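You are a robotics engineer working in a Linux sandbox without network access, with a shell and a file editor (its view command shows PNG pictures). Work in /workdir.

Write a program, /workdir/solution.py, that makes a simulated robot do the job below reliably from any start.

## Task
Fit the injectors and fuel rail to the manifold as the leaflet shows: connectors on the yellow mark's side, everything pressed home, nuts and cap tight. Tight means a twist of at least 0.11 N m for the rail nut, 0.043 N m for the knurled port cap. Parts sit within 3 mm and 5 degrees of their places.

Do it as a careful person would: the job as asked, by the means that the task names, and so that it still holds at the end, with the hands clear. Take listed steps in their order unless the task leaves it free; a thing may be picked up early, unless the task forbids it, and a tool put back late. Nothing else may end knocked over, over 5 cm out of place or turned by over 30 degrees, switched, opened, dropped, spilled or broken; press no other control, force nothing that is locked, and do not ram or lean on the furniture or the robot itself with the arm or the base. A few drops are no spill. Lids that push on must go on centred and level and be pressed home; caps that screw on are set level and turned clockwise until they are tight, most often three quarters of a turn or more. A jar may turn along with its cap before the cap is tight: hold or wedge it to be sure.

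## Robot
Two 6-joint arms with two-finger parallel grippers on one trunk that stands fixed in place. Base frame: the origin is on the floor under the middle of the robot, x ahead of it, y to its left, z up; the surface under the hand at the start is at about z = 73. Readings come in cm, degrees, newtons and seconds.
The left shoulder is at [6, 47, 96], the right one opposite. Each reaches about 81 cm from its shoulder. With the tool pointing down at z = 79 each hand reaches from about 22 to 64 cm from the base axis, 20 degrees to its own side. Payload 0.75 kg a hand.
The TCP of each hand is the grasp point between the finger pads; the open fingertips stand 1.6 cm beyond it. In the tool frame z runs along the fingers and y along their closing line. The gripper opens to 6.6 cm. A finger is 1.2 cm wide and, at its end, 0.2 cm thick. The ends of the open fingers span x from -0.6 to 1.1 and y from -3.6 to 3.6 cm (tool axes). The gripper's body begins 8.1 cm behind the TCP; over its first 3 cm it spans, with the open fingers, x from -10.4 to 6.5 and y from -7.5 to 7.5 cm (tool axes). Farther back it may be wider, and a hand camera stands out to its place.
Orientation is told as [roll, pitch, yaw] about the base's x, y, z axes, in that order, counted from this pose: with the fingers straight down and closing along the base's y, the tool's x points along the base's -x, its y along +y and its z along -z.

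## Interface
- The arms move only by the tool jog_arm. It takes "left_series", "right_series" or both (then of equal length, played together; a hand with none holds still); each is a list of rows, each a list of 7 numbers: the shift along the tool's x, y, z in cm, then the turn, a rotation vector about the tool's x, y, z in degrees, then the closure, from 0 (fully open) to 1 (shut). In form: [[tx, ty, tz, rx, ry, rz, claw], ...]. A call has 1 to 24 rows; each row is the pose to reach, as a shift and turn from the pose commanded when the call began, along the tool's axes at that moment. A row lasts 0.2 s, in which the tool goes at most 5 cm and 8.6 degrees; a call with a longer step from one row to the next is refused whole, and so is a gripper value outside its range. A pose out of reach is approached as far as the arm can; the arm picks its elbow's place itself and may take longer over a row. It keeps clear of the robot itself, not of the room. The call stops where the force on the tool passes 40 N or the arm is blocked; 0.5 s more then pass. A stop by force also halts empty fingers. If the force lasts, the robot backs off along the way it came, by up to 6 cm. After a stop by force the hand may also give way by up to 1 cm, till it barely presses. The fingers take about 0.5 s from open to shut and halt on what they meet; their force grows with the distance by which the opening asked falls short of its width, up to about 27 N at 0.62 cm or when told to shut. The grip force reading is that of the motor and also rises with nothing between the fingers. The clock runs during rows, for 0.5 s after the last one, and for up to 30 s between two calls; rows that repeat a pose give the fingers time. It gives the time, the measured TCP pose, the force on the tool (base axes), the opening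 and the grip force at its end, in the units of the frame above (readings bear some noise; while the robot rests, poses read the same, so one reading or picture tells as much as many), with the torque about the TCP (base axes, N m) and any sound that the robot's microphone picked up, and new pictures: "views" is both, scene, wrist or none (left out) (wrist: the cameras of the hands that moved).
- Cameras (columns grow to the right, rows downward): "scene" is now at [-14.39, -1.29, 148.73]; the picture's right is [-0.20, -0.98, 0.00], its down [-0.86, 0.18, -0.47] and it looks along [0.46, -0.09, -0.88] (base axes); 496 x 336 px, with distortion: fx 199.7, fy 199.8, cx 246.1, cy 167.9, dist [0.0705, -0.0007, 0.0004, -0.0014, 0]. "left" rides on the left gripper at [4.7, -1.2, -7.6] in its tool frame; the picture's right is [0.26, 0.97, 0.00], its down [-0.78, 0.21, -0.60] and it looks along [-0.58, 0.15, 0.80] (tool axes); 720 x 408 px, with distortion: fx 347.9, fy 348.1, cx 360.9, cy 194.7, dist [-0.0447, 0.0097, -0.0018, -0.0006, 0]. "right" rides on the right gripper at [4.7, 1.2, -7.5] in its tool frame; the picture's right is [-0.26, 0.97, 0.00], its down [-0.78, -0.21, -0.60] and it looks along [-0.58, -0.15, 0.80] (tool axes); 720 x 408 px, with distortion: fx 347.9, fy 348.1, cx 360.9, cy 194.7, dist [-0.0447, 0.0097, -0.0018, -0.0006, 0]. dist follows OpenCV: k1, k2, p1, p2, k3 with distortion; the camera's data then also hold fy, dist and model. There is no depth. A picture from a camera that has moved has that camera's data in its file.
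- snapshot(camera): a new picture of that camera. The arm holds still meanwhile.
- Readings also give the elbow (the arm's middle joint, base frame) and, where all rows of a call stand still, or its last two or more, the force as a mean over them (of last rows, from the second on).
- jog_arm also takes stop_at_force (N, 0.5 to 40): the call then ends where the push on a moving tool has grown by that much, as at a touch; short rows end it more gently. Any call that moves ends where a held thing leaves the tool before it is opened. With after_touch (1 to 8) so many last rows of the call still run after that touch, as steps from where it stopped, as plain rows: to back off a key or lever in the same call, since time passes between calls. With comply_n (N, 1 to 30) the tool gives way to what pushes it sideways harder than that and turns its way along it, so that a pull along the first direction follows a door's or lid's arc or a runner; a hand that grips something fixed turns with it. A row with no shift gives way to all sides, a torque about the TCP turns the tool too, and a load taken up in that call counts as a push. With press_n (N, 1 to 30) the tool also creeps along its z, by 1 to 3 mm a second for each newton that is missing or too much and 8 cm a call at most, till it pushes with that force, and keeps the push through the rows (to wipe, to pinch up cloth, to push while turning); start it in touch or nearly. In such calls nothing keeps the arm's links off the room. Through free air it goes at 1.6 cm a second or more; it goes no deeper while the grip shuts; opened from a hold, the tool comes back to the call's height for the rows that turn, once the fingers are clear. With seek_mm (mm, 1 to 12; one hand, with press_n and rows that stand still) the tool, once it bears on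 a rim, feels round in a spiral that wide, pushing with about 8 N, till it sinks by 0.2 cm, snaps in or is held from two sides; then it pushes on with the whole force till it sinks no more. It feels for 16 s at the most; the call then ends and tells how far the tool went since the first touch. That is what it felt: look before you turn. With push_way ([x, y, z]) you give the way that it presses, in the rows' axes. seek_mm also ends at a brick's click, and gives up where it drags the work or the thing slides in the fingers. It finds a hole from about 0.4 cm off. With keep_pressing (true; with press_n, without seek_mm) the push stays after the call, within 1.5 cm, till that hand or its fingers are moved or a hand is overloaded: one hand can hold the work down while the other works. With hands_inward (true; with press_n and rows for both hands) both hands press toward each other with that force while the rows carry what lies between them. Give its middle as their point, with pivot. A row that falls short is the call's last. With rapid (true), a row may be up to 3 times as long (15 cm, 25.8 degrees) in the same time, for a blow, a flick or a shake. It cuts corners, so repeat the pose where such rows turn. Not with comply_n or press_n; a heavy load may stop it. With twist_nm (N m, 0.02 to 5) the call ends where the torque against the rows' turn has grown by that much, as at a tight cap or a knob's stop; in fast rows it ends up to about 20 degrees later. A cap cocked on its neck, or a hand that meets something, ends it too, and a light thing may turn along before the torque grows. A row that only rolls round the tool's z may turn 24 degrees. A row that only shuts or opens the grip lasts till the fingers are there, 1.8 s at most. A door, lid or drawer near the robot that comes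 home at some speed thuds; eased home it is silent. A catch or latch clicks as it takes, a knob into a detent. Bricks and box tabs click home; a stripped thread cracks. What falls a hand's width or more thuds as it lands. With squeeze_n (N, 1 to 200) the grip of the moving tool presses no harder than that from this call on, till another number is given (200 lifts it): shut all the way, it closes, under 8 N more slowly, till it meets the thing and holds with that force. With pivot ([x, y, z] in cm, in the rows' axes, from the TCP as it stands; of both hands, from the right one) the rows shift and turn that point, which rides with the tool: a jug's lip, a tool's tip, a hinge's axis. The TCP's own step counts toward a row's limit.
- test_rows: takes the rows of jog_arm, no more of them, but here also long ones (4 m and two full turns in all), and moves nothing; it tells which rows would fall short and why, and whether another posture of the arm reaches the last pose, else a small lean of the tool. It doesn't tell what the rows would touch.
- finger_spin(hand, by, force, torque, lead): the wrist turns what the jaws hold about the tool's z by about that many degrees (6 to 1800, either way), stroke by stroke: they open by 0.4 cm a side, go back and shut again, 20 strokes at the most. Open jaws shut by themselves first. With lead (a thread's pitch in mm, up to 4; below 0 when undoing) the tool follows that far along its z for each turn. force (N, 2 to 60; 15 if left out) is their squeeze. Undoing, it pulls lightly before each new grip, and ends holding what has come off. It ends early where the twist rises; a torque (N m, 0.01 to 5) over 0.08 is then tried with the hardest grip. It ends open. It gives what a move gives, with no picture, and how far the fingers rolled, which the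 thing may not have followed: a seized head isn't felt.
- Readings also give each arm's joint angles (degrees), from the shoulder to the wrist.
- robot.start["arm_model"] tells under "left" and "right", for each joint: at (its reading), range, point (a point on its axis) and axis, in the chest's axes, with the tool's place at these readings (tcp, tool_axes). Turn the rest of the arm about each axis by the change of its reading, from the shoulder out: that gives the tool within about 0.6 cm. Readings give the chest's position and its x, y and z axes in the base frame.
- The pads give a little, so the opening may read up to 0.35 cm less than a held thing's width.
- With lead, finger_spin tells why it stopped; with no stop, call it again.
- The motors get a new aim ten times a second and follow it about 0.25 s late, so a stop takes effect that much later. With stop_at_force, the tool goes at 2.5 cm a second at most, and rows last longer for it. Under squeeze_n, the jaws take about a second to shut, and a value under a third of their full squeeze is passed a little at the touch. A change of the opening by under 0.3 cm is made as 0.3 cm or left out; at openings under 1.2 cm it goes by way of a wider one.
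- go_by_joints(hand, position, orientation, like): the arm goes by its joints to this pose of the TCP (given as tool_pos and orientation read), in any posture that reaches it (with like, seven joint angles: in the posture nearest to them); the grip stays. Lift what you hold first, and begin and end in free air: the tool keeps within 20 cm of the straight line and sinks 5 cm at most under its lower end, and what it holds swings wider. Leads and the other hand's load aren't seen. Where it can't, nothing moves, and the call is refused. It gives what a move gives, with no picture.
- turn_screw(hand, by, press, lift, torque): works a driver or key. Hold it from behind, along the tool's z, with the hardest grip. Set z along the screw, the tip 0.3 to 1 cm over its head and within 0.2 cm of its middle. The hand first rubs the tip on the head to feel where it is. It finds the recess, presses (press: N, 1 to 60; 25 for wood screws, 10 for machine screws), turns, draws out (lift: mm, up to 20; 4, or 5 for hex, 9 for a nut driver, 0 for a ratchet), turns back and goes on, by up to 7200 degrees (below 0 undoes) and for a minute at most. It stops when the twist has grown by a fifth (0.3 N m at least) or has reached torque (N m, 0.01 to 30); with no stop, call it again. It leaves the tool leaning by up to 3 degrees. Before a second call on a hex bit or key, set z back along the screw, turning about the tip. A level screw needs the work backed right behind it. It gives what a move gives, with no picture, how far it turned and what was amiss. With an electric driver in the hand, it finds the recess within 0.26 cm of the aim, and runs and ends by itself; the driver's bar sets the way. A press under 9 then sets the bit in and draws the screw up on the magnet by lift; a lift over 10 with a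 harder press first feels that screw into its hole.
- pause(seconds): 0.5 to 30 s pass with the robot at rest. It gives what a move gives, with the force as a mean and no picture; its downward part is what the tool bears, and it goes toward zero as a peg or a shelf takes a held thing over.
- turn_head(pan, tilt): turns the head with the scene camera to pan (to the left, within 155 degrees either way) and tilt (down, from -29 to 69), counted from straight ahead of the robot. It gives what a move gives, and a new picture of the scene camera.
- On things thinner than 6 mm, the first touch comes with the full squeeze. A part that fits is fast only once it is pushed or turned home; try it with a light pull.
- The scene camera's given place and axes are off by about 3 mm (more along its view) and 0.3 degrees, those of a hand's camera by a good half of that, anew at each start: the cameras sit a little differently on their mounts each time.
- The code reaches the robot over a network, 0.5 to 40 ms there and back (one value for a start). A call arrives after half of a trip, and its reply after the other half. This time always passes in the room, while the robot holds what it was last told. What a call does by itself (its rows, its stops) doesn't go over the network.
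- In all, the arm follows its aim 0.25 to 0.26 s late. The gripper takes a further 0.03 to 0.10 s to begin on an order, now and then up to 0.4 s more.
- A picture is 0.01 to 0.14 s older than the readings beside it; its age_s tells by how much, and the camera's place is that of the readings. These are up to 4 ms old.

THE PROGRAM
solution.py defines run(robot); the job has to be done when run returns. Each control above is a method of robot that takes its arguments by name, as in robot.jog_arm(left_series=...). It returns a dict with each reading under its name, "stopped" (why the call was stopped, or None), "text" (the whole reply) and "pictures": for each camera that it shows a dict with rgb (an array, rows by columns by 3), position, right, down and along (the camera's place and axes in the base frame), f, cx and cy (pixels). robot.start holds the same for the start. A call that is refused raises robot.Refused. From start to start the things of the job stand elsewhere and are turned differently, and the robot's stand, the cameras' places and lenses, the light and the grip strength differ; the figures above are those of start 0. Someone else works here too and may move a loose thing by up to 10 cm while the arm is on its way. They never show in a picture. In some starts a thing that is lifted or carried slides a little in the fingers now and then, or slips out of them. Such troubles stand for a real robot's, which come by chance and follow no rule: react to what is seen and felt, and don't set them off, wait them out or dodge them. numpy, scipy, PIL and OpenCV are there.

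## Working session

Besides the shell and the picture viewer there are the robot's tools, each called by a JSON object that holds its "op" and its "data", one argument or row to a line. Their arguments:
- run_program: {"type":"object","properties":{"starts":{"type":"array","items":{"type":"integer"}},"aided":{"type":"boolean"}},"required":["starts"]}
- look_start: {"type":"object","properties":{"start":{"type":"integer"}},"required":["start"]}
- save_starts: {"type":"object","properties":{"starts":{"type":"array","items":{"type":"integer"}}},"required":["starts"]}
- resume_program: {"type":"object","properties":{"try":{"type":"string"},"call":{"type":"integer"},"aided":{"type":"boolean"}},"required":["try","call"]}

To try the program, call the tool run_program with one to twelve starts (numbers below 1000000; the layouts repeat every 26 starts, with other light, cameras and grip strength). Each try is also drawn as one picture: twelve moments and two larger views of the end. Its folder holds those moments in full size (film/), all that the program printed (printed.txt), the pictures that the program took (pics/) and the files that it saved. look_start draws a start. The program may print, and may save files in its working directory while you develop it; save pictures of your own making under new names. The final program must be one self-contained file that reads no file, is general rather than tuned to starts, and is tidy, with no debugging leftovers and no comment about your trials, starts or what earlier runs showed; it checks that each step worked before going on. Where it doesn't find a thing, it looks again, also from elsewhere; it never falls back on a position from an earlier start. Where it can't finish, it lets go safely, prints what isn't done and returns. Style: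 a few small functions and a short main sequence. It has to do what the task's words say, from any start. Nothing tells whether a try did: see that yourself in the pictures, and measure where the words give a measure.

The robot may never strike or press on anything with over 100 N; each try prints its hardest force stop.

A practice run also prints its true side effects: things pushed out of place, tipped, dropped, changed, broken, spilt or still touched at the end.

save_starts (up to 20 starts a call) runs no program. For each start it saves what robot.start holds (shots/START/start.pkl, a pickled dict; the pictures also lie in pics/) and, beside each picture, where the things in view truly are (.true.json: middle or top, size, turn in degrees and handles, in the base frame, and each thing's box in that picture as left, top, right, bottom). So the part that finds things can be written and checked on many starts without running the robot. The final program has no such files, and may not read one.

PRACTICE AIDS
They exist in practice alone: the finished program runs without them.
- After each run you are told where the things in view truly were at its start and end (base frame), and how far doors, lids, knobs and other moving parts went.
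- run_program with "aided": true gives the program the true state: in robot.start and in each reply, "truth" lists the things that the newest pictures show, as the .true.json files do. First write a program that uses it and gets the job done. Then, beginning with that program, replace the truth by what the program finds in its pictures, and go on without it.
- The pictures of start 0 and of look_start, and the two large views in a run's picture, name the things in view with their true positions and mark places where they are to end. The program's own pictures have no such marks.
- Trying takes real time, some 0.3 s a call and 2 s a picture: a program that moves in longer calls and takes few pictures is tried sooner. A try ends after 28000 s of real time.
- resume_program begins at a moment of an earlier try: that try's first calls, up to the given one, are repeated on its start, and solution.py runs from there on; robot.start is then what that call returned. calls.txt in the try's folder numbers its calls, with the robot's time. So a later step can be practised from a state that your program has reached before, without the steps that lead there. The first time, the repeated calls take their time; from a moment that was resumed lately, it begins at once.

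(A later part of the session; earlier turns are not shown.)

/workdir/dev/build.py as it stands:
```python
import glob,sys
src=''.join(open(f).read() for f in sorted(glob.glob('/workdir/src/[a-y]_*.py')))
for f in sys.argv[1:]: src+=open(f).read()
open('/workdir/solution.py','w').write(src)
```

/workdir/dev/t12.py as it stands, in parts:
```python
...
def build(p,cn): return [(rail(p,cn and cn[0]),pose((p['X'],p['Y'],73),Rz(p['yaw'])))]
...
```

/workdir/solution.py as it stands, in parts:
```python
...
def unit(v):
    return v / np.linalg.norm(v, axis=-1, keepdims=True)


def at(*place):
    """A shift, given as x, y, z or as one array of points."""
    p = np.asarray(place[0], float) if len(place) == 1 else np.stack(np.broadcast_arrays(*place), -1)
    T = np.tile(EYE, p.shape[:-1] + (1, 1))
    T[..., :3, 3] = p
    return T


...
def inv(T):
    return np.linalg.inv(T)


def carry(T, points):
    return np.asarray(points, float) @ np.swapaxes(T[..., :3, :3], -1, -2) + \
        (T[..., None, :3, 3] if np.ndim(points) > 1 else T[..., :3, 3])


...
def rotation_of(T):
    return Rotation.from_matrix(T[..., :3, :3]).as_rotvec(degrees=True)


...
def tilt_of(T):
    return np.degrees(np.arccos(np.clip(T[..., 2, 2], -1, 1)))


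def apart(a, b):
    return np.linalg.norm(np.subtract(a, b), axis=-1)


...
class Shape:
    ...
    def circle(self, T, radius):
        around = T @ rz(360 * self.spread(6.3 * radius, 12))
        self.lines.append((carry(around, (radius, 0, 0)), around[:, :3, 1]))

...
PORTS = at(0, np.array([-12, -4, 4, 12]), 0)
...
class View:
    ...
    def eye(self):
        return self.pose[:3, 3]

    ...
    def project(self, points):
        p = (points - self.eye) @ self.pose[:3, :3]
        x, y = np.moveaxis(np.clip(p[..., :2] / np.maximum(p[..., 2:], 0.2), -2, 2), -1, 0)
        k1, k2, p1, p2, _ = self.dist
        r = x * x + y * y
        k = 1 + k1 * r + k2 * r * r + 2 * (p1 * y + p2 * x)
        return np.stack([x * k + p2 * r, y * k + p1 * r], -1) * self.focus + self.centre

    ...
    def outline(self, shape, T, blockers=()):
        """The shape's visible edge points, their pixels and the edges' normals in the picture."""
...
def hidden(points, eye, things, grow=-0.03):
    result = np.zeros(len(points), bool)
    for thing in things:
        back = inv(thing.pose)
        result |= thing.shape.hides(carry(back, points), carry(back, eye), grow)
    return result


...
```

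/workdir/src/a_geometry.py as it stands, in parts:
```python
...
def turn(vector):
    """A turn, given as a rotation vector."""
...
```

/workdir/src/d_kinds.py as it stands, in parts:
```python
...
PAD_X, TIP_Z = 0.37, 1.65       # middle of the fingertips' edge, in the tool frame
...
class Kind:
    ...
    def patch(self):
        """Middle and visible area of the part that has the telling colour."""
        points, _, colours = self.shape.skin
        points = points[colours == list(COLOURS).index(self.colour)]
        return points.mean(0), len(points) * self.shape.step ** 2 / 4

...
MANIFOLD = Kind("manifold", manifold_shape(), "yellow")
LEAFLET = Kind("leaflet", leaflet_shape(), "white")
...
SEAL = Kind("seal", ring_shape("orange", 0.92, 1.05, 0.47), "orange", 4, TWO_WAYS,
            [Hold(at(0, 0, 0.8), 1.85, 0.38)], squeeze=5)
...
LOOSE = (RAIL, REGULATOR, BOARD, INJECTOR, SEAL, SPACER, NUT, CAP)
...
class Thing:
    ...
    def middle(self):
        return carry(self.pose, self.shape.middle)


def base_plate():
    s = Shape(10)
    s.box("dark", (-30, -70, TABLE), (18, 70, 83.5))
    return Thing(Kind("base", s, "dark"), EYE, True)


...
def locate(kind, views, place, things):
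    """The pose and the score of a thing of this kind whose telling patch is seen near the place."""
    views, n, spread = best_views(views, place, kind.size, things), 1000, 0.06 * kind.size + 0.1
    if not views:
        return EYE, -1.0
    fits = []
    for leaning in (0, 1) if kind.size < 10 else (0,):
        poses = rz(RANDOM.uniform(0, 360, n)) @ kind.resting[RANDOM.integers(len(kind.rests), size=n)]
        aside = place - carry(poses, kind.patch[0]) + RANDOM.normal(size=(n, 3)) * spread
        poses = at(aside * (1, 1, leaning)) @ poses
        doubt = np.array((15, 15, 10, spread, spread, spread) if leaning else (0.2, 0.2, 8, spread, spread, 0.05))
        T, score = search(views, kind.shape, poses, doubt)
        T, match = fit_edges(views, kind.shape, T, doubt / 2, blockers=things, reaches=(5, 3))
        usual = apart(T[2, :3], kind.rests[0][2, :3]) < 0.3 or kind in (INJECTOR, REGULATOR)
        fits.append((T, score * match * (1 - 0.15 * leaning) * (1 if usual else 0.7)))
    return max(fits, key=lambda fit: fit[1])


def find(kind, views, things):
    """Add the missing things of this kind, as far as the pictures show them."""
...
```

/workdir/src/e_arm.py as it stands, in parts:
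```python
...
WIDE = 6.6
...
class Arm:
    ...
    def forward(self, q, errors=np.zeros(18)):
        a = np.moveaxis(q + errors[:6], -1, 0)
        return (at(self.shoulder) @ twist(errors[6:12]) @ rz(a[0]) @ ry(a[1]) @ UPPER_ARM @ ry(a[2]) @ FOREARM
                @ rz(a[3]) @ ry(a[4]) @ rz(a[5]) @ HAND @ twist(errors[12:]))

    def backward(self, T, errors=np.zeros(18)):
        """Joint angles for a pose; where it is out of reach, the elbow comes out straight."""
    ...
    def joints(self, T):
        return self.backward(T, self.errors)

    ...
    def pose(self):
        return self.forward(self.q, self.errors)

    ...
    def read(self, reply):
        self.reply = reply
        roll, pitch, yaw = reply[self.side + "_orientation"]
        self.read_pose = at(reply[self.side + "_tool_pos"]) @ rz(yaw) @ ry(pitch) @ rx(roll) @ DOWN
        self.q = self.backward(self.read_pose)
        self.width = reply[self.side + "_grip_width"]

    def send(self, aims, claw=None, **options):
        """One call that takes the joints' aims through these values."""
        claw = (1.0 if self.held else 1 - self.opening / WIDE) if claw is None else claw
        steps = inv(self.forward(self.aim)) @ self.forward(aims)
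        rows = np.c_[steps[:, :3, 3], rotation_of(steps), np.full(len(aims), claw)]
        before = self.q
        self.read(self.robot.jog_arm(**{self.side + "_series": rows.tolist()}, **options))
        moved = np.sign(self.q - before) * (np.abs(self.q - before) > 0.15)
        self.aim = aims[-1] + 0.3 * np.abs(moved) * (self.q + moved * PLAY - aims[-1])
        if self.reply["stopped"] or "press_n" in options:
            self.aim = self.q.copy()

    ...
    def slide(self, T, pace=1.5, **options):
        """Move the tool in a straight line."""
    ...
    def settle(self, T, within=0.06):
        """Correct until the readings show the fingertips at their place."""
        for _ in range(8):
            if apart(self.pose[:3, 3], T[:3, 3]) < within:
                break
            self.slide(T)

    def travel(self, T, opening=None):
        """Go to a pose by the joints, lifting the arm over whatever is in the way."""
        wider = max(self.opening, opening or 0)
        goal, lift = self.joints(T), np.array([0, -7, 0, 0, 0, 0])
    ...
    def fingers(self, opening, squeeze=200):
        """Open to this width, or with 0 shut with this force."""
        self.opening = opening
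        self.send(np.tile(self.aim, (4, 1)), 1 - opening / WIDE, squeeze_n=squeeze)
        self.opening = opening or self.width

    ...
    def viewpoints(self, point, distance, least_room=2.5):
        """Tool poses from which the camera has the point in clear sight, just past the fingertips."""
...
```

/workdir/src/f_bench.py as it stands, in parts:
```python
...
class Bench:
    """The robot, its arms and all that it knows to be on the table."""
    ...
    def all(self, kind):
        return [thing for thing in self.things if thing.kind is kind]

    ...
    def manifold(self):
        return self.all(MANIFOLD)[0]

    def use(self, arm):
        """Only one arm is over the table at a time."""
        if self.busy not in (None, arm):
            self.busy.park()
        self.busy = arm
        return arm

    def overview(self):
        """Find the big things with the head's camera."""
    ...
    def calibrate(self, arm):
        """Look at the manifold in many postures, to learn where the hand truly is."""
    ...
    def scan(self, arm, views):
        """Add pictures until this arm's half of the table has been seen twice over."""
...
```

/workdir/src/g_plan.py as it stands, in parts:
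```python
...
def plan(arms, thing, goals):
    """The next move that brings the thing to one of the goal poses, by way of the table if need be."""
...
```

```bash
cd /workdir && python3 - <<'E'
p='src/e_arm.py';s=open(p).read()
s=s.replace('''            self.slide(T)

    def travel''','''            self.slide(T)
            trail.append(apart(self.pose[:3, 3], T[:3, 3]))
        note("settle", np.array(trail))

    def travel''').replace('''        for _ in range(8):
            if apart(self.pose''','''        trail = [apart(self.pose[:3, 3], T[:3, 3])]
        for _ in range(8):
            if apart(self.pose''')
s=s.replace('''        moved = np.sign(self.q - before)''','''        note(None, self.side, aims[-1], self.q, before)
        moved = np.sign(self.q - before)''')
open(p,'w').write(s)
p='src/d_kinds.py';s=open(p).read()
s=s.replace("(0.2, 0.2, 8, spread, spread, 0.05)","(0.4, 0.4, 8, spread, spread, 0.1)")
open(p,'w').write(s)
p='src/f_bench.py';s=open(p).read()
s+='''
    def survey(self):
        self.overview()
        views = []
        for arm in self.arms:
            own = self.calibrate(arm)
            for view in own:
                view.pose = arm.forward(view.q, arm.errors) @ arm.mount
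            self.scan(arm, own)
            views += own
        for kind in LOOSE:
            found = find(kind, views, self.things)
            note("find", kind.name, len(self.all(kind)), np.sort([f[1] for f in found])[::-1][:6])

    def others(self, thing):
        return [other for other in self.things if other is not thing]

    def look(self, point, distance, skip=None, count=2):
        """Close pictures of a point from different sides, by the arm that is nearest to it."""
        for arm in sorted(self.arms, key=lambda a: apart(a.shoulder, point) - 12 * (a is self.busy)):
            poses = arm.viewpoints(point, distance)
            eyes = carry(poses, arm.mount[:3, 3])
            clear = np.array([not hidden(point[None], eye, self.others(skip), 0.4)[0] for eye in eyes], bool)
            if clear.sum() > 5:
                break
        self.use(arm)
        rays, views = unit(eyes - point), []
        cost = 100 * (1 - rays[:, 2]) + 200 * ~clear
        for _ in range(count):
            k = (cost + 0.3 * np.abs(arm.joints(poses) - arm.q).max(1)).argmin()
            arm.travel(poses[k], WIDE)
            views.append(arm.snap())
            cost += 300 * np.maximum(0.6 - apart(rays, rays[k]), 0)
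        return views

    def inspect(self, thing):
        kind = thing.kind
        views = self.look(thing.middle, 14 + 0.5 * kind.size, thing)
        thing.pose, score = locate(kind, views, carry(thing.pose, kind.patch[0]), self.others(thing))
        note("inspect", kind.name, score, thing.pose[:3, 3], tilt_of(thing.pose))

    def take(self, thing, move):
        arm, kind = self.use(move.arm), thing.kind
        thing.pose = move.source
        arm.travel(thing.pose @ move.grip @ at(0, 0, -5), move.opening)
        views = []
        for back in (1.5, 0.6):
            views.append(arm.snap())
            T, match = fit_edges(views, kind.shape, thing.pose, (1, 0.15), blockers=self.others(thing))
            note("hover", match, T[:3, 3] - thing.pose[:3, 3], rotation_of(T @ inv(thing.pose)))
            thing.pose = T
            arm.slide(thing.pose @ move.grip @ at(0, 0, -back))
        arm.settle(thing.pose @ move.grip @ at(0, 0, -0.6))
        arm.slide(thing.pose @ move.grip)
        note("at", (inv(thing.pose @ move.grip) @ arm.pose)[:3, 3])
        arm.fingers(0, kind.squeeze)
        note("shut", arm.width, arm.reply[arm.side + "_grip_force"], (inv(thing.pose @ move.grip) @ arm.pose)[:3, 3])
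        arm.held, arm.grip = thing, inv(thing.pose) @ arm.pose
        arm.slide(at(0, 0, 3) @ arm.pose)

    def sense(self, arm, place):
        """From one picture: how the thing sits in the fingers, and where the manifold is from here."""
        view, thing = arm.snap(), arm.held
        view.pose = arm.mount
        T, match = fit_edges([view], thing.shape, inv(arm.grip), (0.7, 2, 0.7, 0.1, 0.1, 0.1), np.array([PAD_X, 0, 1.3]))
        note("in hand", match, (T - inv(arm.grip))[:3, 3], rotation_of(T @ arm.grip))
        arm.grip, thing.pose, view.pose = inv(T), arm.pose @ T, arm.pose @ arm.mount
        M, match = fit_edges([view], MANIFOLD.shape, self.manifold.pose, (0.3, 0.15), place, self.others(self.manifold))
        shift = M @ inv(self.manifold.pose)
        note("manifold", match, carry(shift, place) - place, rotation_of(shift))
        return shift
'''
open(p,'w').write(s)
E
cat > dev/devtail.py <<'E'


import pickle, time, traceback, os, json
np.set_printoptions(precision=2, suppress=True, linewidth=200)
LOG, LOGGED, AIMS, CALLS, CROPS, KEEP = [], [], [], [0], [], []
def note(*a):
    if a[0] is None: return AIMS.append((CALLS[0],) + a[1:])
    a = [round(float(x), 2) if isinstance(x, (float, np.floating)) else x for x in a]
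    NOTES.write(' '.join(map(str, [f"[{CALLS[0]}]", *a])) + '\n'); NOTES.flush()
NOTES = open('notes.txt', 'w')
class Spy:
    def __init__(s, robot): s._r = robot; s.start = robot.start; s.Refused = robot.Refused
    def __getattr__(s, name):
        f = getattr(s._r, name)
        def call(**kw):
            rep = f(**kw); CALLS[0] += 1
            extra = [l for l in rep['text'].split('\n') if not l.startswith(('left_', 'right_', 'chest', 'head', 'clock', 'truth', 'taken')) and 'joints allow' not in l]
            LOG.append((CALLS[0], name, kw, {k: v for k, v in rep.items() if k not in ('pictures', 'text')}, extra))
            if extra or rep.get('stopped'): note('   !', name, rep.get('stopped'), ' | '.join(extra)[:400])
            if 'truth' in rep: TRUTH[:] = rep['truth']
            return rep
        return call
TRUTH = []
def tell(name, near=None):
    for t in TRUTH:
        if name in t['name'] and (near is None or apart(t['centre'], near) < 4): note('   truth', t['name'], t['centre'], t['foot_top_z'], 'tilt', t['tilt'], 'yaw', t['yaw'])
def packviews(views):
    return [{k: v for k, v in w.__dict__.items() if k not in ('smooth', 'colours')} for w in views]
def crop(v, P, cm, items, label, size=200):
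    u = v.project(np.array(P, float)[None])[0]; scale = size / 2 / (cm * v.focus[0] / apart(P, v.eye))
    M = np.array([[scale, 0, size / 2 - scale * u[0]], [0, scale, size / 2 - scale * u[1]]])
    im = cv2.warpAffine(v.rgb, M, (size, size), flags=cv2.INTER_CUBIC)
    for shape, T, blockers in items:
        for p in v.outline(shape, T, blockers)[1]:
            cv2.circle(im, tuple((16 * (M @ np.r_[p, 1])).astype(int)), 8, (255, 0, 255), -1, cv2.LINE_AA, 4)
    cv2.putText(im, f'{CALLS[0]} {label}', (2, 11), 0, 0.4, (255, 255, 0), 1, cv2.LINE_AA)
    return im
_fit_edges, SHOW = fit_edges, [False]
def fit_edges(views, shape, T, doubt, pivot=None, blockers=(), **kw):
    T0 = T; T, m = _fit_edges(views, shape, T, doubt, pivot, blockers, **kw)
    if SHOW[0]:
        size = apart(*shape.bounds); big = size > 12
        P = pivot if big and pivot is not None else carry(T, shape.middle)
        CROPS.append(crop(views[-1], P, (6 if pivot is not None else 18) if big else 0.6 * size + 0.4, [(shape, T, blockers)], f'{m:.2f}'))
    return T, m
_snap = Arm.snap
def snap(self):
    v = _snap(self)
    if SHOW[0]:
        d = packviews([v])[0]; d.update(call=CALLS[0], tool=self.pose, mount=self.mount, width=self.width, side=self.side, grip=self.grip, held=self.held and self.held.kind.name,
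                                        things=[(t.kind.name, t.pose, t.fitted) for t in self.things])
        d['rgb'] = cv2.imencode('.png', d['rgb'])[1]; d['free'] = cv2.imencode('.png', d['free'])[1]; KEEP.append(d)
    return v
Arm.snap = snap
KINDS = {k.name: k for k in LOOSE + (MANIFOLD, LEAFLET, base_plate().kind)}
def checkpoint(b, label, **extra):
    st = dict(call=CALLS[0], things=[dict(t.__dict__, kind=t.kind.name) for t in b.things], busy=b.busy and b.busy.side, extra=extra,
              arms=[dict({k: v for k, v in a.__dict__.items() if k not in ('robot', 'things', 'held', 'reply')}, held=a.held and b.things.index(a.held)) for a in b.arms])
    pickle.dump(st, open(f'ck_{CALLS[0]}.pkl', 'wb')); note('CHECKPOINT', label)
def restore(robot):
    st = pickle.load(open(open('/workdir/dev/resume.txt').read().strip(), 'rb')); CALLS[0] = st['call']
    b = Bench.__new__(Bench); b.robot = robot; b.things = []
    for d in st['things']:
        t = Thing(KINDS[d['kind']], d['pose']); t.__dict__.update(d, kind=t.kind); b.things.append(t)
    b.arms = []
    for d in st['arms']:
        a = Arm.__new__(Arm); a.__dict__.update(d); a.robot, a.things = robot, b.things
        a.held = d['held'] and b.things[d['held']]; a.reply = robot.start; b.arms.append(a)
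    b.busy = next((a for a in b.arms if a.side == st['busy']), None)
    return b, st['extra']
def finish():
    for k in range(0, len(CROPS), 45):
        ims = CROPS[k:k + 45]; ims += [0 * ims[0]] * (-len(ims) % 9)
        cv2.imwrite(f'fits{k // 45}.jpg', np.vstack([np.hstack(ims[i:i + 9]) for i in range(0, len(ims), 9)])[..., ::-1], [1, 90])
    pickle.dump(dict(log=LOG, aims=AIMS, views=KEEP), open('out.pkl', 'wb'))
    note('cpu', time.process_time())
def run(robot):
    robot = Spy(robot)
    try:
        if robot.start['clock'] > 0:
            b, extra = restore(robot)
        else:
            b, extra = Bench(robot), {}; b.survey(); checkpoint(b, 'surveyed')
        SHOW[0] = True
        trial(b, **extra)
    except Exception:
        note(traceback.format_exc()[-1500:])
    finish()
E
cat > dev/x1.py <<'E'


def trial(b):
    seal = min(b.all(SEAL), key=lambda t: apart(t.middle[:2], (36, 26)))
    b.inspect(seal)
    goal = b.manifold.pose @ PORTS[3] @ at(0, 0, 3.7)
    move = plan(b.arms, seal, goal @ SPINS)
    b.take(seal, move)
    arm = move.arm
    arm.travel(at(0, 0, 3) @ move.target @ arm.grip)
    for up in (1.2, 1.2):
        shift = b.sense(arm, goal[:3, 3])
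        arm.slide(at(0, 0, up) @ shift @ move.target @ arm.grip)
        arm.settle(at(0, 0, up) @ shift @ move.target @ arm.grip)
    checkpoint(b, 'seal over port', target=shift @ move.target)
E
cat > dev/go.sh <<'E'
#!/bin/bash
# go.sh trialfile [run call]
cd /workdir; python3 dev/build.py dev/devtail.py dev/$1.py && python3 -m py_compile solution.py
if [ -n "$2" ]; then ls /workdir/runs/$2*/ck_$3.pkl | tee dev/resume.txt; fi
E
chmod +x dev/go.sh; dev/go.sh x1
```

```text
(no output)
```

{"op": "run_program", "data": {
  "starts": [0],
  "aided": true
}}

```text
start 0: the program ran to its end; ended at 315 s after 146 calls; force stops 0; side effects: w seal is still touched; picture: runs/010_start0/film.png
truly, at the start (base frame, cm): orange injector seal middle [60.0, 28.0, 73.5], turned 131.0 degrees; orange injector seal middle [43.3, 33.1, 73.5], turned -151.0 degrees; orange injector seal middle [33.9, 38.0, 73.5], turned 87.0 degrees; orange injector seal middle [36.5, 25.8, 73.5], turned 62.0 degrees; rail spacer middle [39.1, 0.3, 74.2], turned 111.0 degrees; rail spacer middle [54.2, -47.1, 74.2], turned -170.0 degrees; red fuel rail middle [31.6, -6.9, 75.3], turned -91.0 degrees; tested injector middle [55.3, 13.2, 74.1], turned 17.0 degrees; tested injector middle [33.8, 16.5, 73.9], turned 26.0 degrees; tested injector middle [67.5, 31.4, 73.9], turned 122.0 degrees; tested injector middle [62.7, 41.2, 73.9], turned -62.0 degrees; rail nut middle [60.4, -26.1, 73.5], turned -149.0 degrees; rail nut middle [49.3, -28.5, 73.5], turned 35.0 degrees; pressure regulator middle [48.0, 16.7, 75.0], turned 168.0 degrees; knurled port cap middle [39.8, -15.3, 73.8], turned 169.0 degrees; drilled board middle [53.0, 27.5, 74.2], turned -90.0 degrees
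truly, at the end (base frame, cm): orange injector seal middle [46.3, 7.2, 77.9], turned -54.0 degrees; rail spacer middle [39.1, 0.3, 74.2], turned 111.0 degrees; rail spacer middle [54.2, -47.1, 74.2], turned -170.0 degrees; red fuel rail middle [31.6, -6.9, 75.3], turned -91.0 degrees; tested injector middle [33.8, 16.5, 73.9], turned 26.0 degrees; tested injector middle [67.5, 31.4, 73.9], turned 122.0 degrees; tested injector middle [62.7, 41.2, 73.9], turned -62.0 degrees; pressure regulator middle [48.0, 16.7, 75.0], turned 168.0 degrees; drilled board middle [53.0, 27.5, 74.2], turned -90.0 degrees; leaflet middle [75.9, -5.9, 86.3], turned -100.0 degrees
```

```bash
cd /workdir && d=$(ls -d runs/* | tail -1); ls $d; cat $d/notes.txt
```

```text
calls.txt
ck_104.pkl
ck_146.pkl
film
film.png
fits0.jpg
notes.txt
out.pkl
pics
printed.txt
solution.py
[3] overview [46.86 -4.76 73.  ] 0.7 [67.09 -2.83 72.98] -9.22 0.79
[28] left [0.69, 0.64, 0.69, 0.69, 0.68, 0.72, 0.69, 0.72, 0.69] [ 0.24  0.15 -0.02 -0.04 -0.27  1.31  0.07  0.05  0.06  0.12  0.06  0.12]
[77] right [0.7, 0.65, 0.71, 0.69, 0.65, 0.7, 0.65, 0.72, 0.71] [-0.49  0.01 -0.13  2.62 -0.04  0.94  0.23  0.17 -0.11  0.5  -0.14  0.02]
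[104] find rail 1 [0.48 0.37 0.08]
[104] find regulator 1 [0.46 0.08 0.08 0.03]
[104] find board 1 [0.64 0.64 0.11 0.09]
[104] find injector 4 [0.35 0.35 0.34 0.32]
[104] find seal 4 [0.6  0.56 0.55 0.53 0.11 0.1 ]
[104] find spacer 2 [0.7  0.69 0.26 0.23 0.17 0.14]
[104] find nut 2 [0.38 0.34 0.24 0.18 0.15 0.12]
[104] find cap 1 [0.66 0.24 0.11 0.1 ]
[104] CHECKPOINT surveyed
[109] inspect seal 0.66 [36.81 26.   73.04] 0.15
[109] plan seal left direct cost 0.0 1.31 pitch 22.5 top True hold 0
[112] hover 0.81 [-0.02 -0.12  0.1 ] [ 0.12 -0.21 -0.  ]
[114] hover 0.81 [-0.01  0.01  0.06] [-0.14 -0.31 -0.  ]
[121] settle [0.17 0.17 0.11 0.1  0.18 0.16 0.05]
[122] at [ 0.08 -0.06 -0.01]
[123] shut 1.67 4.6 [0.15 0.1  0.01]
[127] in hand 0.74 [-0.    0.07  0.03] [-0.11 -1.09 -0.05]
[127] manifold 0.67 [-0.01  0.07 -0.03] [ 0.2  -0.14 -0.2 ]
[136] settle [0.18 0.42 0.22 0.42 0.42 0.19 0.34 0.25 0.2 ]
[137] in hand 0.73 [-0.04  0.02  0.04] [-0.09 -1.12 -0.04]
[137] manifold 0.66 [-0.01  0.05 -0.04] [ 0.39 -0.15 -0.23]
[146] settle [0.51 0.46 0.47 0.47 0.47 0.47 0.46 0.41 0.49]
[146] CHECKPOINT seal over port
[146] cpu 35.08
```

View /workdir/runs/010_start0/fits0.jpg

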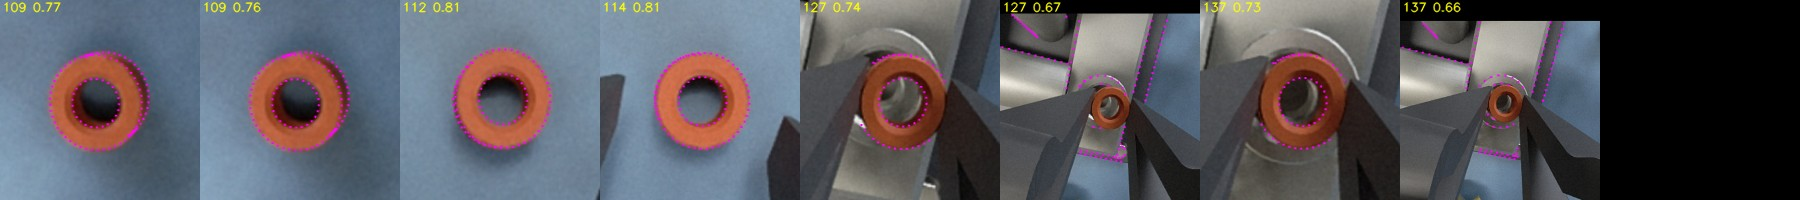

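```bash
cd /workdir && cat > dev/t28.py <<'E'
exec(open('/workdir/dev/lib.py').read())
o=pickle.load(open(f'runs/{sys.argv[1]}/out.pkl','rb'));log={l[0]:l for l in o['log']};a,b=int(sys.argv[2]),int(sys.argv[3])
for c,side,aim,q,before in o['aims']:
    if a<=c<=b: r=log[c][3];print(c,len(log[c][2][side+'_series']),'dq',q-before,'aim-q',aim-q,'F',np.array(r[side+'_contact_force']),np.array(r[side+'_tool_pos']),r[side+'_grip_width'])
E
python3 dev/t28.py 010_start0 113 146
```

```text
113 3 dq [ 1.92  5.96 -1.06  5.12 -4.16 -4.06] aim-q [ 0.1   0.55 -0.3  -0.5  -0.55  0.47] F [-4.7  5.   5.2] [35.42 25.26 76.46] 2.91
115 1 dq [ 0.74  1.21  0.07  1.4  -1.54 -1.27] aim-q [-0.15  0.72  0.37  0.4  -0.27 -0.38] F [ 1.2 -2.4  4.1] [35.66 25.47 75.69] 2.91
116 1 dq [ 0.03  0.07  0.01  0.68 -0.45 -0.4 ] aim-q [-0.38  0.23 -0.08 -0.28  0.19  0.02] F [ 0.5 -1.   1.1] [35.77 25.35 75.66] 2.91
117 1 dq [-0.07  0.02 -0.03 -0.43  0.22  0.4 ] aim-q [-0.31 -0.65 -0.1  -0.11  0.31 -0.17] F [ 3.1 -3.  -7.9] [35.68 25.38 75.64] 2.91
118 1 dq [ 0.02 -0.07  0.05  0.06 -0.08 -0.03] aim-q [-0.33 -0.7   0.05 -0.01  0.39 -0.35] F [ 3.9 -3.8 -9.1] [35.69 25.37 75.67] 2.91
119 1 dq [-0.06  0.01 -0.01  0.06  0.41 -0.2 ] aim-q [-0.27 -0.02 -0.25 -0.19 -0.02 -0.15] F [-1.8  2.9 -2.7] [35.67 25.48 75.69] 2.91
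120 1 dq [-0.05  0.03 -0.08 -0.13  0.12 -0.1 ] aim-q [-0.22 -0.21 -0.14 -0.1  -0.48 -0.04] F [-1.7  1.7 -3.3] [35.66 25.46 75.69] 2.91
121 1 dq [ 0.05 -0.07  0.12 -0.08 -0.58  0.18] aim-q [-0.27 -0.55  0.24  0.17  0.1  -0.05] F [ 6.  -6.6 -8.9] [35.63 25.34 75.66] 2.91
122 1 dq [ 0.22  0.97 -0.09  2.06 -0.47 -1.62] aim-q [ 0.09  0.8  -0.61 -0.71 -0.11  0.48] F [-5.1  4.   6.4] [35.87 25.49 75.18] 2.91
123 4 dq [ 0.09  0.12 -0.37 -0.41  0.05  0.17] aim-q [ 0.    0.65 -0.24 -0.04 -0.18  0.14] F [-5.1  5.4  4.2] [36.   25.38 75.19] 1.67
124 2 dq [ 0.02 -5.04 -0.02 -5.88  3.82  6.91] aim-q [-0.02 -0.86  0.49  0.09 -0.17 -0.14] F [ 4.7 -5.5 -8.6] [36.03 25.41 78.17] 1.67
125 21 dq [  5.     6.83 -25.17 -34.19   8.73 -97.16] aim-q [ 0.14  0.7  -0.63 -0.34  0.03  0.16] F [-8.6  7.7  1.9] [41.94 16.61 81.21] 1.67
126 21 dq [  4.56  13.52 -23.55 -31.7    7.86 -88.6 ] aim-q [ 0.11  0.46 -0.04 -0.09 -0.12 -0.08] F [-6.9  3.9  2.4] [46.26  7.65 81.46] 1.67
128 2 dq [ 0.6   1.63  0.74 -2.03 -2.3   2.45] aim-q [-0.04  0.36  0.83 -0.26 -0.87  0.41] F [ 0.7 -0.3  4.5] [46.51  7.85 79.78] 1.67
129 1 dq [-0.1  -0.01  0.68 -0.19 -1.23  0.34] aim-q [-0.15 -1.03  0.15 -0.07  0.37  0.06] F [11.1 -8.5 -6.7] [46.51  7.83 79.51] 1.67
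130 1 dq [ 0.03  0.02 -0.48 -0.11  0.92  0.04] aim-q [-0.15 -1.05 -0.13  0.3  -0.22 -0.14] F [-1.1  1.  -5.7] [46.44  7.77 79.71] 1.67
131 1 dq [-0.04 -0.1   0.59 -0.05 -0.7   0.24] aim-q [-0.13 -0.95  0.04  0.35  0.14 -0.42] F [ 14.2 -11.3  -5. ] [46.38  7.84 79.53] 1.67
132 1 dq [ 0.01  0.01 -0.14  0.21  0.35 -0.27] aim-q [-0.1  -0.96 -0.59  0.14  0.13 -0.16] F [ 1.4 -0.5 -6.5] [46.36  7.89 79.56] 1.67
133 1 dq [-0.    0.02 -0.41  0.11  0.16 -0.11] aim-q [-0.12 -0.98 -0.18 -0.1  -0.31 -0.04] F [-0.8  0.3 -6.6] [46.5   7.79 79.74] 1.67
134 1 dq [-0.02 -0.03  0.33 -0.18 -0.16  0.02] aim-q [-0.1  -0.95  0.25 -0.06 -0.21  0.13] F [ 13.5 -10.1  -5.1] [46.38  7.83 79.62] 1.67
135 1 dq [-0.1  -0.05 -0.1   0.52 -0.15 -0.4 ] aim-q [ 0.03 -0.9  -0.4  -0.32  0.01  0.5 ] F [ 1.1 -0.2 -5.8] [46.47  7.81 79.68] 1.67
136 1 dq [ 0.03  0.05 -0.12 -0.63  0.19  0.43] aim-q [ 0.15 -0.94 -0.05  0.05  0.09  0.11] F [ 5.  -4.2 -6.9] [46.41  7.68 79.75] 1.67
138 1 dq [ 0.02  0.01  0.67 -0.73 -0.83  1.02] aim-q [ 0.38 -1.19  0.49 -0.58 -0.15  0.47] F [ 14.5 -11.1  -6.7] [46.31  7.68 79.49] 1.67
139 1 dq [ 0.18 -0.05  0.17 -0.77 -0.13  0.74] aim-q [ 0.19 -1.14  0.32  0.19  0.19 -0.27] F [ 13.2 -10.2  -6.3] [46.34  7.68 79.53] 1.67
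140 1 dq [ 0.04 -0.    0.01  0.27  0.02 -0.51] aim-q [ 0.15 -1.14 -0.43  0.18  0.3   0.05] F [ 0.6 -1.1 -7.5] [46.38  7.77 79.5 ] 1.67
141 1 dq [0. 0. 0. 0. 0. 0.] aim-q [ 0.14 -1.14 -0.45  0.15  0.3   0.25] F [ 0.7 -1.6 -8.7] [46.38  7.77 79.5 ] 1.67
142 1 dq [0. 0. 0. 0. 0. 0.] aim-q [ 0.14 -1.14 -0.45  0.15  0.3   0.25] F [ 1.4 -1.2 -8.1] [46.38  7.77 79.5 ] 1.67
143 1 dq [0. 0. 0. 0. 0. 0.] aim-q [ 0.14 -1.14 -0.45  0.15  0.3   0.25] F [ 1.1 -1.2 -8.4] [46.38  7.77 79.5 ] 1.67
144 1 dq [ 0.   -0.01 -0.    0.    0.01 -0.01] aim-q [ 0.14 -1.13 -0.45  0.14  0.28  0.26] F [ 0.7 -1.3 -7.8] [46.38  7.77 79.51] 1.67
145 1 dq [-0.02  0.05 -0.2   0.06  0.12 -0.11] aim-q [ 0.17 -1.18 -0.25  0.07  0.17  0.37] F [ 1.1 -0.7 -7.5] [46.41  7.72 79.55] 1.67
146 1 dq [ 0.05 -0.24  0.55 -0.13 -0.27  0.41] aim-q [ 0.13 -0.94 -0.04  0.05  0.26 -0.05] F [ 8.1 -7.3 -6.1] [46.32  7.85 79.52] 1.67
```

```bash
cd /workdir && cat > dev/t29.py <<'E'
exec(open('/workdir/dev/lib.py').read())
def series(d,side):
    o=pickle.load(open(f'runs/{d}/out.pkl','rb'));s=int(d.split('start')[1])
    A=Arm.__new__(Arm);A.side=side;A.shoulder=np.array([6,47*(1 if side=='left' else -1),96.])
    A.read(pickle.load(open(f'shots/{s}/start.pkl','rb')));C=A.read_pose.copy();out=[]
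    for c,name,kw,r,ex in o['log']:
        if name!='jog_arm' or side+'_series' not in kw: continue
        rows=np.array(kw[side+'_series']);P=C@at(rows[:,:3])@turn(rows[:,3:6]);prev=A.backward(C);C=P[-1];q0=A.q;A.read(r)
        aims=np.r_[[prev],A.backward(P)]
        T=A.forward(A.q);D=A.forward(A.q+0.01*np.eye(6))
        J=np.c_[(D[:,:3,3]-T[:3,3])/100/np.radians(.01),rotation_of(D@inv(T))/.01]
        tau=J@np.r_[r[side+'_contact_force'],r[side+'_wrist_torque']]
        out.append(dict(c=c,aim=aims[-1],last=aims[-1]-aims[-2],q=A.q,dq=A.q-q0,tau=tau,n=len(rows),ja=np.array(r[side+'_joint angles'])))
    return out
if __name__=='__main__':
    S=series('010_start0','left')
    for s in S[-34:]: print(s['c'],s['n'],'dq',s['dq'],'e',s['aim']-s['q'],'tau',s['tau'])
    e=np.array([s['aim']-s['q'] for s in S]);t=np.array([s['tau'] for s in S])
    for j in range(6):
        p=np.polyfit(e[:,j],t[:,j],1);print(j,p,np.std(t[:,j]-np.polyval(p,e[:,j]))/abs(p[0]),np.std(t[:,j]))
E
python3 dev/t29.py
```

```text
108 9 dq [ -2.65  14.85 -24.64   9.02  25.55 -61.87] e [ 0.08  0.51 -0.32  0.48  0.17 -0.49] tau [-0.21  0.61  3.35  0.3   1.94 -0.03]
110 17 dq [-13.53  -9.8   18.15  29.79 -20.01  78.94] e [ 0.   -1.18  0.78  0.87 -0.47 -0.09] tau [-0.53  0.83 -3.41 -0.1  -2.39 -0.07]
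111 16 dq [-11.88  -9.31  16.67  27.15 -17.87  68.09] e [ 0.04 -0.79  0.41 -0.04 -0.25  0.69] tau [-0.91  0.97 -3.05  0.13 -1.85 -0.13]
113 3 dq [ 1.92  5.96 -1.06  5.12 -4.16 -4.06] e [ 0.28  0.48 -0.19  0.23 -0.45  0.11] tau [ 0.67 -0.34  2.29 -0.41  1.47 -0.13]
115 1 dq [ 0.74  1.21  0.07  1.4  -1.54 -1.27] e [ 0.04  0.61  0.5   0.97 -0.28 -0.59] tau [-0.21 -1.81 -1.66  0.12 -0.06 -0.14]
116 1 dq [ 0.03  0.07  0.01  0.68 -0.45 -0.4 ] e [-0.27  0.12  0.05  0.36  0.15 -0.27] tau [ 0.01 -0.46 -0.51 -0.03  0.08 -0.11]
117 1 dq [-0.07  0.02 -0.03 -0.43  0.22  0.4 ] e [-0.21 -0.76  0.03  0.4   0.37 -0.42] tau [-0.26  1.83 -0.69 -0.05 -1.1  -0.03]
118 1 dq [ 0.02 -0.07  0.05  0.06 -0.08 -0.03] e [-0.22 -0.81  0.18  0.51  0.49 -0.68] tau [-0.39  1.99 -1.04  0.04 -1.36  0.01]
119 1 dq [-0.06  0.01 -0.01  0.06  0.41 -0.2 ] e [-0.16 -0.13 -0.12  0.32  0.08 -0.48] tau [ 0.31  1.45  1.75 -0.19  0.24  0.06]
120 1 dq [-0.05  0.03 -0.08 -0.13  0.12 -0.1 ] e [-0.12 -0.32 -0.01  0.42 -0.43 -0.39] tau [ 0.15  1.82  1.77 -0.19  0.49  0.07]
121 1 dq [ 0.05 -0.07  0.12 -0.08 -0.58  0.18] e [-0.17 -0.66  0.37  0.7   0.15 -0.4 ] tau [-0.46  1.5  -2.33  0.14 -1.42 -0.13]
122 1 dq [ 0.22  0.97 -0.09  2.06 -0.47 -1.62] e [ 0.21  0.68 -0.48 -0.17  0.02  0.08] tau [ 0.3  -0.78  1.97 -0.37  1.32 -0.09]
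123 4 dq [ 0.09  0.12 -0.37 -0.41  0.05  0.17] e [ 0.11  0.57 -0.11  0.24 -0.03 -0.09] tau [ 0.56  0.13  2.7  -0.36  1.35  0.01]
124 2 dq [ 0.02 -5.04 -0.02 -5.88  3.82  6.91] e [ 0.07 -0.94  0.65  0.37 -0.02 -0.34] tau [-0.81  1.63 -1.67  0.15 -1.7   0.07]
125 21 dq [  5.     6.83 -25.17 -34.19   8.73 -97.16] e [ 0.22  0.54 -0.45 -0.06 -0.02 -0.01] tau [0.01 0.54 3.59 0.01 1.93 0.12]
126 21 dq [  4.56  13.52 -23.55 -31.7    7.86 -88.6 ] e [ 0.2   0.27  0.07  0.03 -0.22 -0.04] tau [-1.15 -0.19  1.81  0.02  1.48  0.03]
128 2 dq [ 0.6   1.63  0.74 -2.03 -2.3   2.45] e [ 0.05  0.1   1.03 -0.13 -1.05  0.46] tau [-0.04 -2.37 -1.35 -0.11  0.03  0.1 ]
129 1 dq [-0.1  -0.01  0.68 -0.19 -1.23  0.34] e [-0.1  -1.39  0.5   0.02 -0.03  0.21] tau [ 0.93  1.28 -2.81  0.03 -2.63  0.06]
130 1 dq [ 0.03  0.02 -0.48 -0.11  0.92  0.04] e [-0.1  -1.42  0.16  0.4  -0.46 -0.01] tau [ 0.14  3.16  1.97  0.27  0.13 -0.07]
131 1 dq [-0.04 -0.1   0.59 -0.05 -0.7   0.24] e [-0.08 -1.31  0.39  0.45 -0.21 -0.29] tau [ 0.86  0.04 -4.34 -0.28 -3.01  0.06]
132 1 dq [ 0.01  0.01 -0.14  0.21  0.35 -0.27] e [-0.05 -1.32 -0.33  0.24 -0.13 -0.18] tau [ 0.42  3.26  1.37  0.3  -0.25 -0.03]
133 1 dq [-0.    0.02 -0.41  0.11  0.16 -0.11] e [-0.07 -1.34  0.08  0.01 -0.58 -0.08] tau [-0.06  3.57  2.04  0.26  0.09 -0.05]
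134 1 dq [-0.02 -0.03  0.33 -0.18 -0.16  0.02] e [-0.05 -1.31  0.57  0.04 -0.62  0.08] tau [ 1.06  0.34 -3.84 -0.11 -2.78  0.07]
135 1 dq [-0.1  -0.05 -0.1   0.52 -0.15 -0.4 ] e [ 0.08 -1.27 -0.12 -0.19 -0.42  0.46] tau [ 0.38  3.16  1.52  0.22  0.04 -0.08]
136 1 dq [ 0.03  0.05 -0.12 -0.63  0.19  0.43] e [ 0.2  -1.31  0.23  0.04 -0.28  0.25] tau [ 0.31  2.56 -0.31  0.27 -1.29  0.08]
138 1 dq [ 0.02  0.01  0.67 -0.73 -0.83  1.02] e [ 0.43 -1.55  0.76 -0.55 -0.54  0.63] tau [ 1.05  1.   -3.83 -0.09 -2.95  0.09]
139 1 dq [ 0.18 -0.05  0.17 -0.77 -0.13  0.74] e [ 0.24 -1.5   0.63  0.08 -0.2  -0.  ] tau [ 1.01  0.72 -3.74 -0.07 -3.01  0.11]
140 1 dq [ 0.04 -0.    0.01  0.27  0.02 -0.51] e [ 0.23 -1.5  -0.13  0.17 -0.09  0.2 ] tau [-0.08  3.74  1.64  0.24 -0.26 -0.03]
141 1 dq [0. 0. 0. 0. 0. 0.] e [ 0.22 -1.5  -0.15  0.15 -0.09  0.45] tau [-0.23  4.32  1.86  0.25 -0.3  -0.04]
142 1 dq [0. 0. 0. 0. 0. 0.] e [ 0.22 -1.5  -0.15  0.15 -0.09  0.45] tau [ 0.22  3.95  1.59  0.26 -0.41 -0.07]
143 1 dq [0. 0. 0. 0. 0. 0.] e [ 0.22 -1.5  -0.15  0.15 -0.09  0.45] tau [ 0.13  4.19  1.79  0.28 -0.33 -0.09]
144 1 dq [ 0.   -0.01 -0.    0.    0.01 -0.01] e [ 0.22 -1.49 -0.15  0.15 -0.1   0.45] tau [-0.1   3.86  1.65  0.22 -0.3  -0.05]
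145 1 dq [-0.02  0.05 -0.2   0.06  0.12 -0.11] e [ 0.24 -1.55  0.04  0.07 -0.22  0.57] tau [ 0.34  3.71  1.59  0.26 -0.35 -0.09]
146 1 dq [ 0.05 -0.24  0.55 -0.13 -0.27  0.41] e [ 0.21 -1.3   0.29  0.06 -0.13  0.15] tau [ 0.29  1.39 -2.03 -0.03 -2.08  0.06]
0 [ 0.46 -0.11] 1.4457959171224013 0.6684463994851718
1 [-1.04  0.31] 1.3138884787158953 1.6028787134342655
2 [-5.05  0.35] 0.3478399107027244 2.7580418061975323
3 [0.08 0.01] 2.6712963417420177 0.2221178732986148
4 [ 0.33 -0.6 ] 6.034793500040619 2.020426610041016
5 [-0.04 -0.01] 2.0060065880463105 0.07480888891640694
```

```bash
cd /workdir; ls; ls src dev runs; wc -l src/* dev/devtail.py dev/x1.py; cat dev/go.sh
```

```text
__pycache__
dev
pics
runs
shots
solution.py
src
start0
v
dev:
P.pkl
P2.pkl
Tinj0.pkl
Tinj1.pkl
ba.py
base0.py
build.py
devtail.py
env.py
go.sh
inj.pkl
kin.py
lib.py
rail.pkl
reg.pkl
run1.py
t1.py
t10.py
t11.py
t12.py
t13.py
t14.py
t15.py
t16.py
t17.py
t18.py
t19.py
t2.py
t20.py
t21.py
t22.py
t23.py
t24.py
t25.py
t26.py
t27.py
t28.py
t29.py
t3.py
t4.py
t5.py
t6.py
t7.py
t8.py
t9.py
views.pkl
views2.pkl
views3.pkl
vis0.py
x1.py

runs:
002_start1
004_start0
005_start17
006_start17
006_start43
007_start0
007_start8
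008_start0
009_start11
009_start13
009_start18
009_start21
009_start22
009_start4
009_start5
009_start8
010_start0

src:
a_geometry.py
b_shapes.py
c_vision.py
d_kinds.py
e_arm.py
f_bench.py
g_plan.py
   95 src/a_geometry.py
  218 src/b_shapes.py
  202 src/c_vision.py
  197 src/d_kinds.py
  240 src/e_arm.py
  157 src/f_bench.py
   65 src/g_plan.py
   88 dev/devtail.py
   15 dev/x1.py
 1277 total
#!/bin/bash
# go.sh trialfile [run call]
cd /workdir; python3 dev/build.py dev/devtail.py dev/$1.py && python3 -m py_compile solution.py
if [ -n "$2" ]; then ls /workdir/runs/$2*/ck_$3.pkl | tee dev/resume.txt; fi
```

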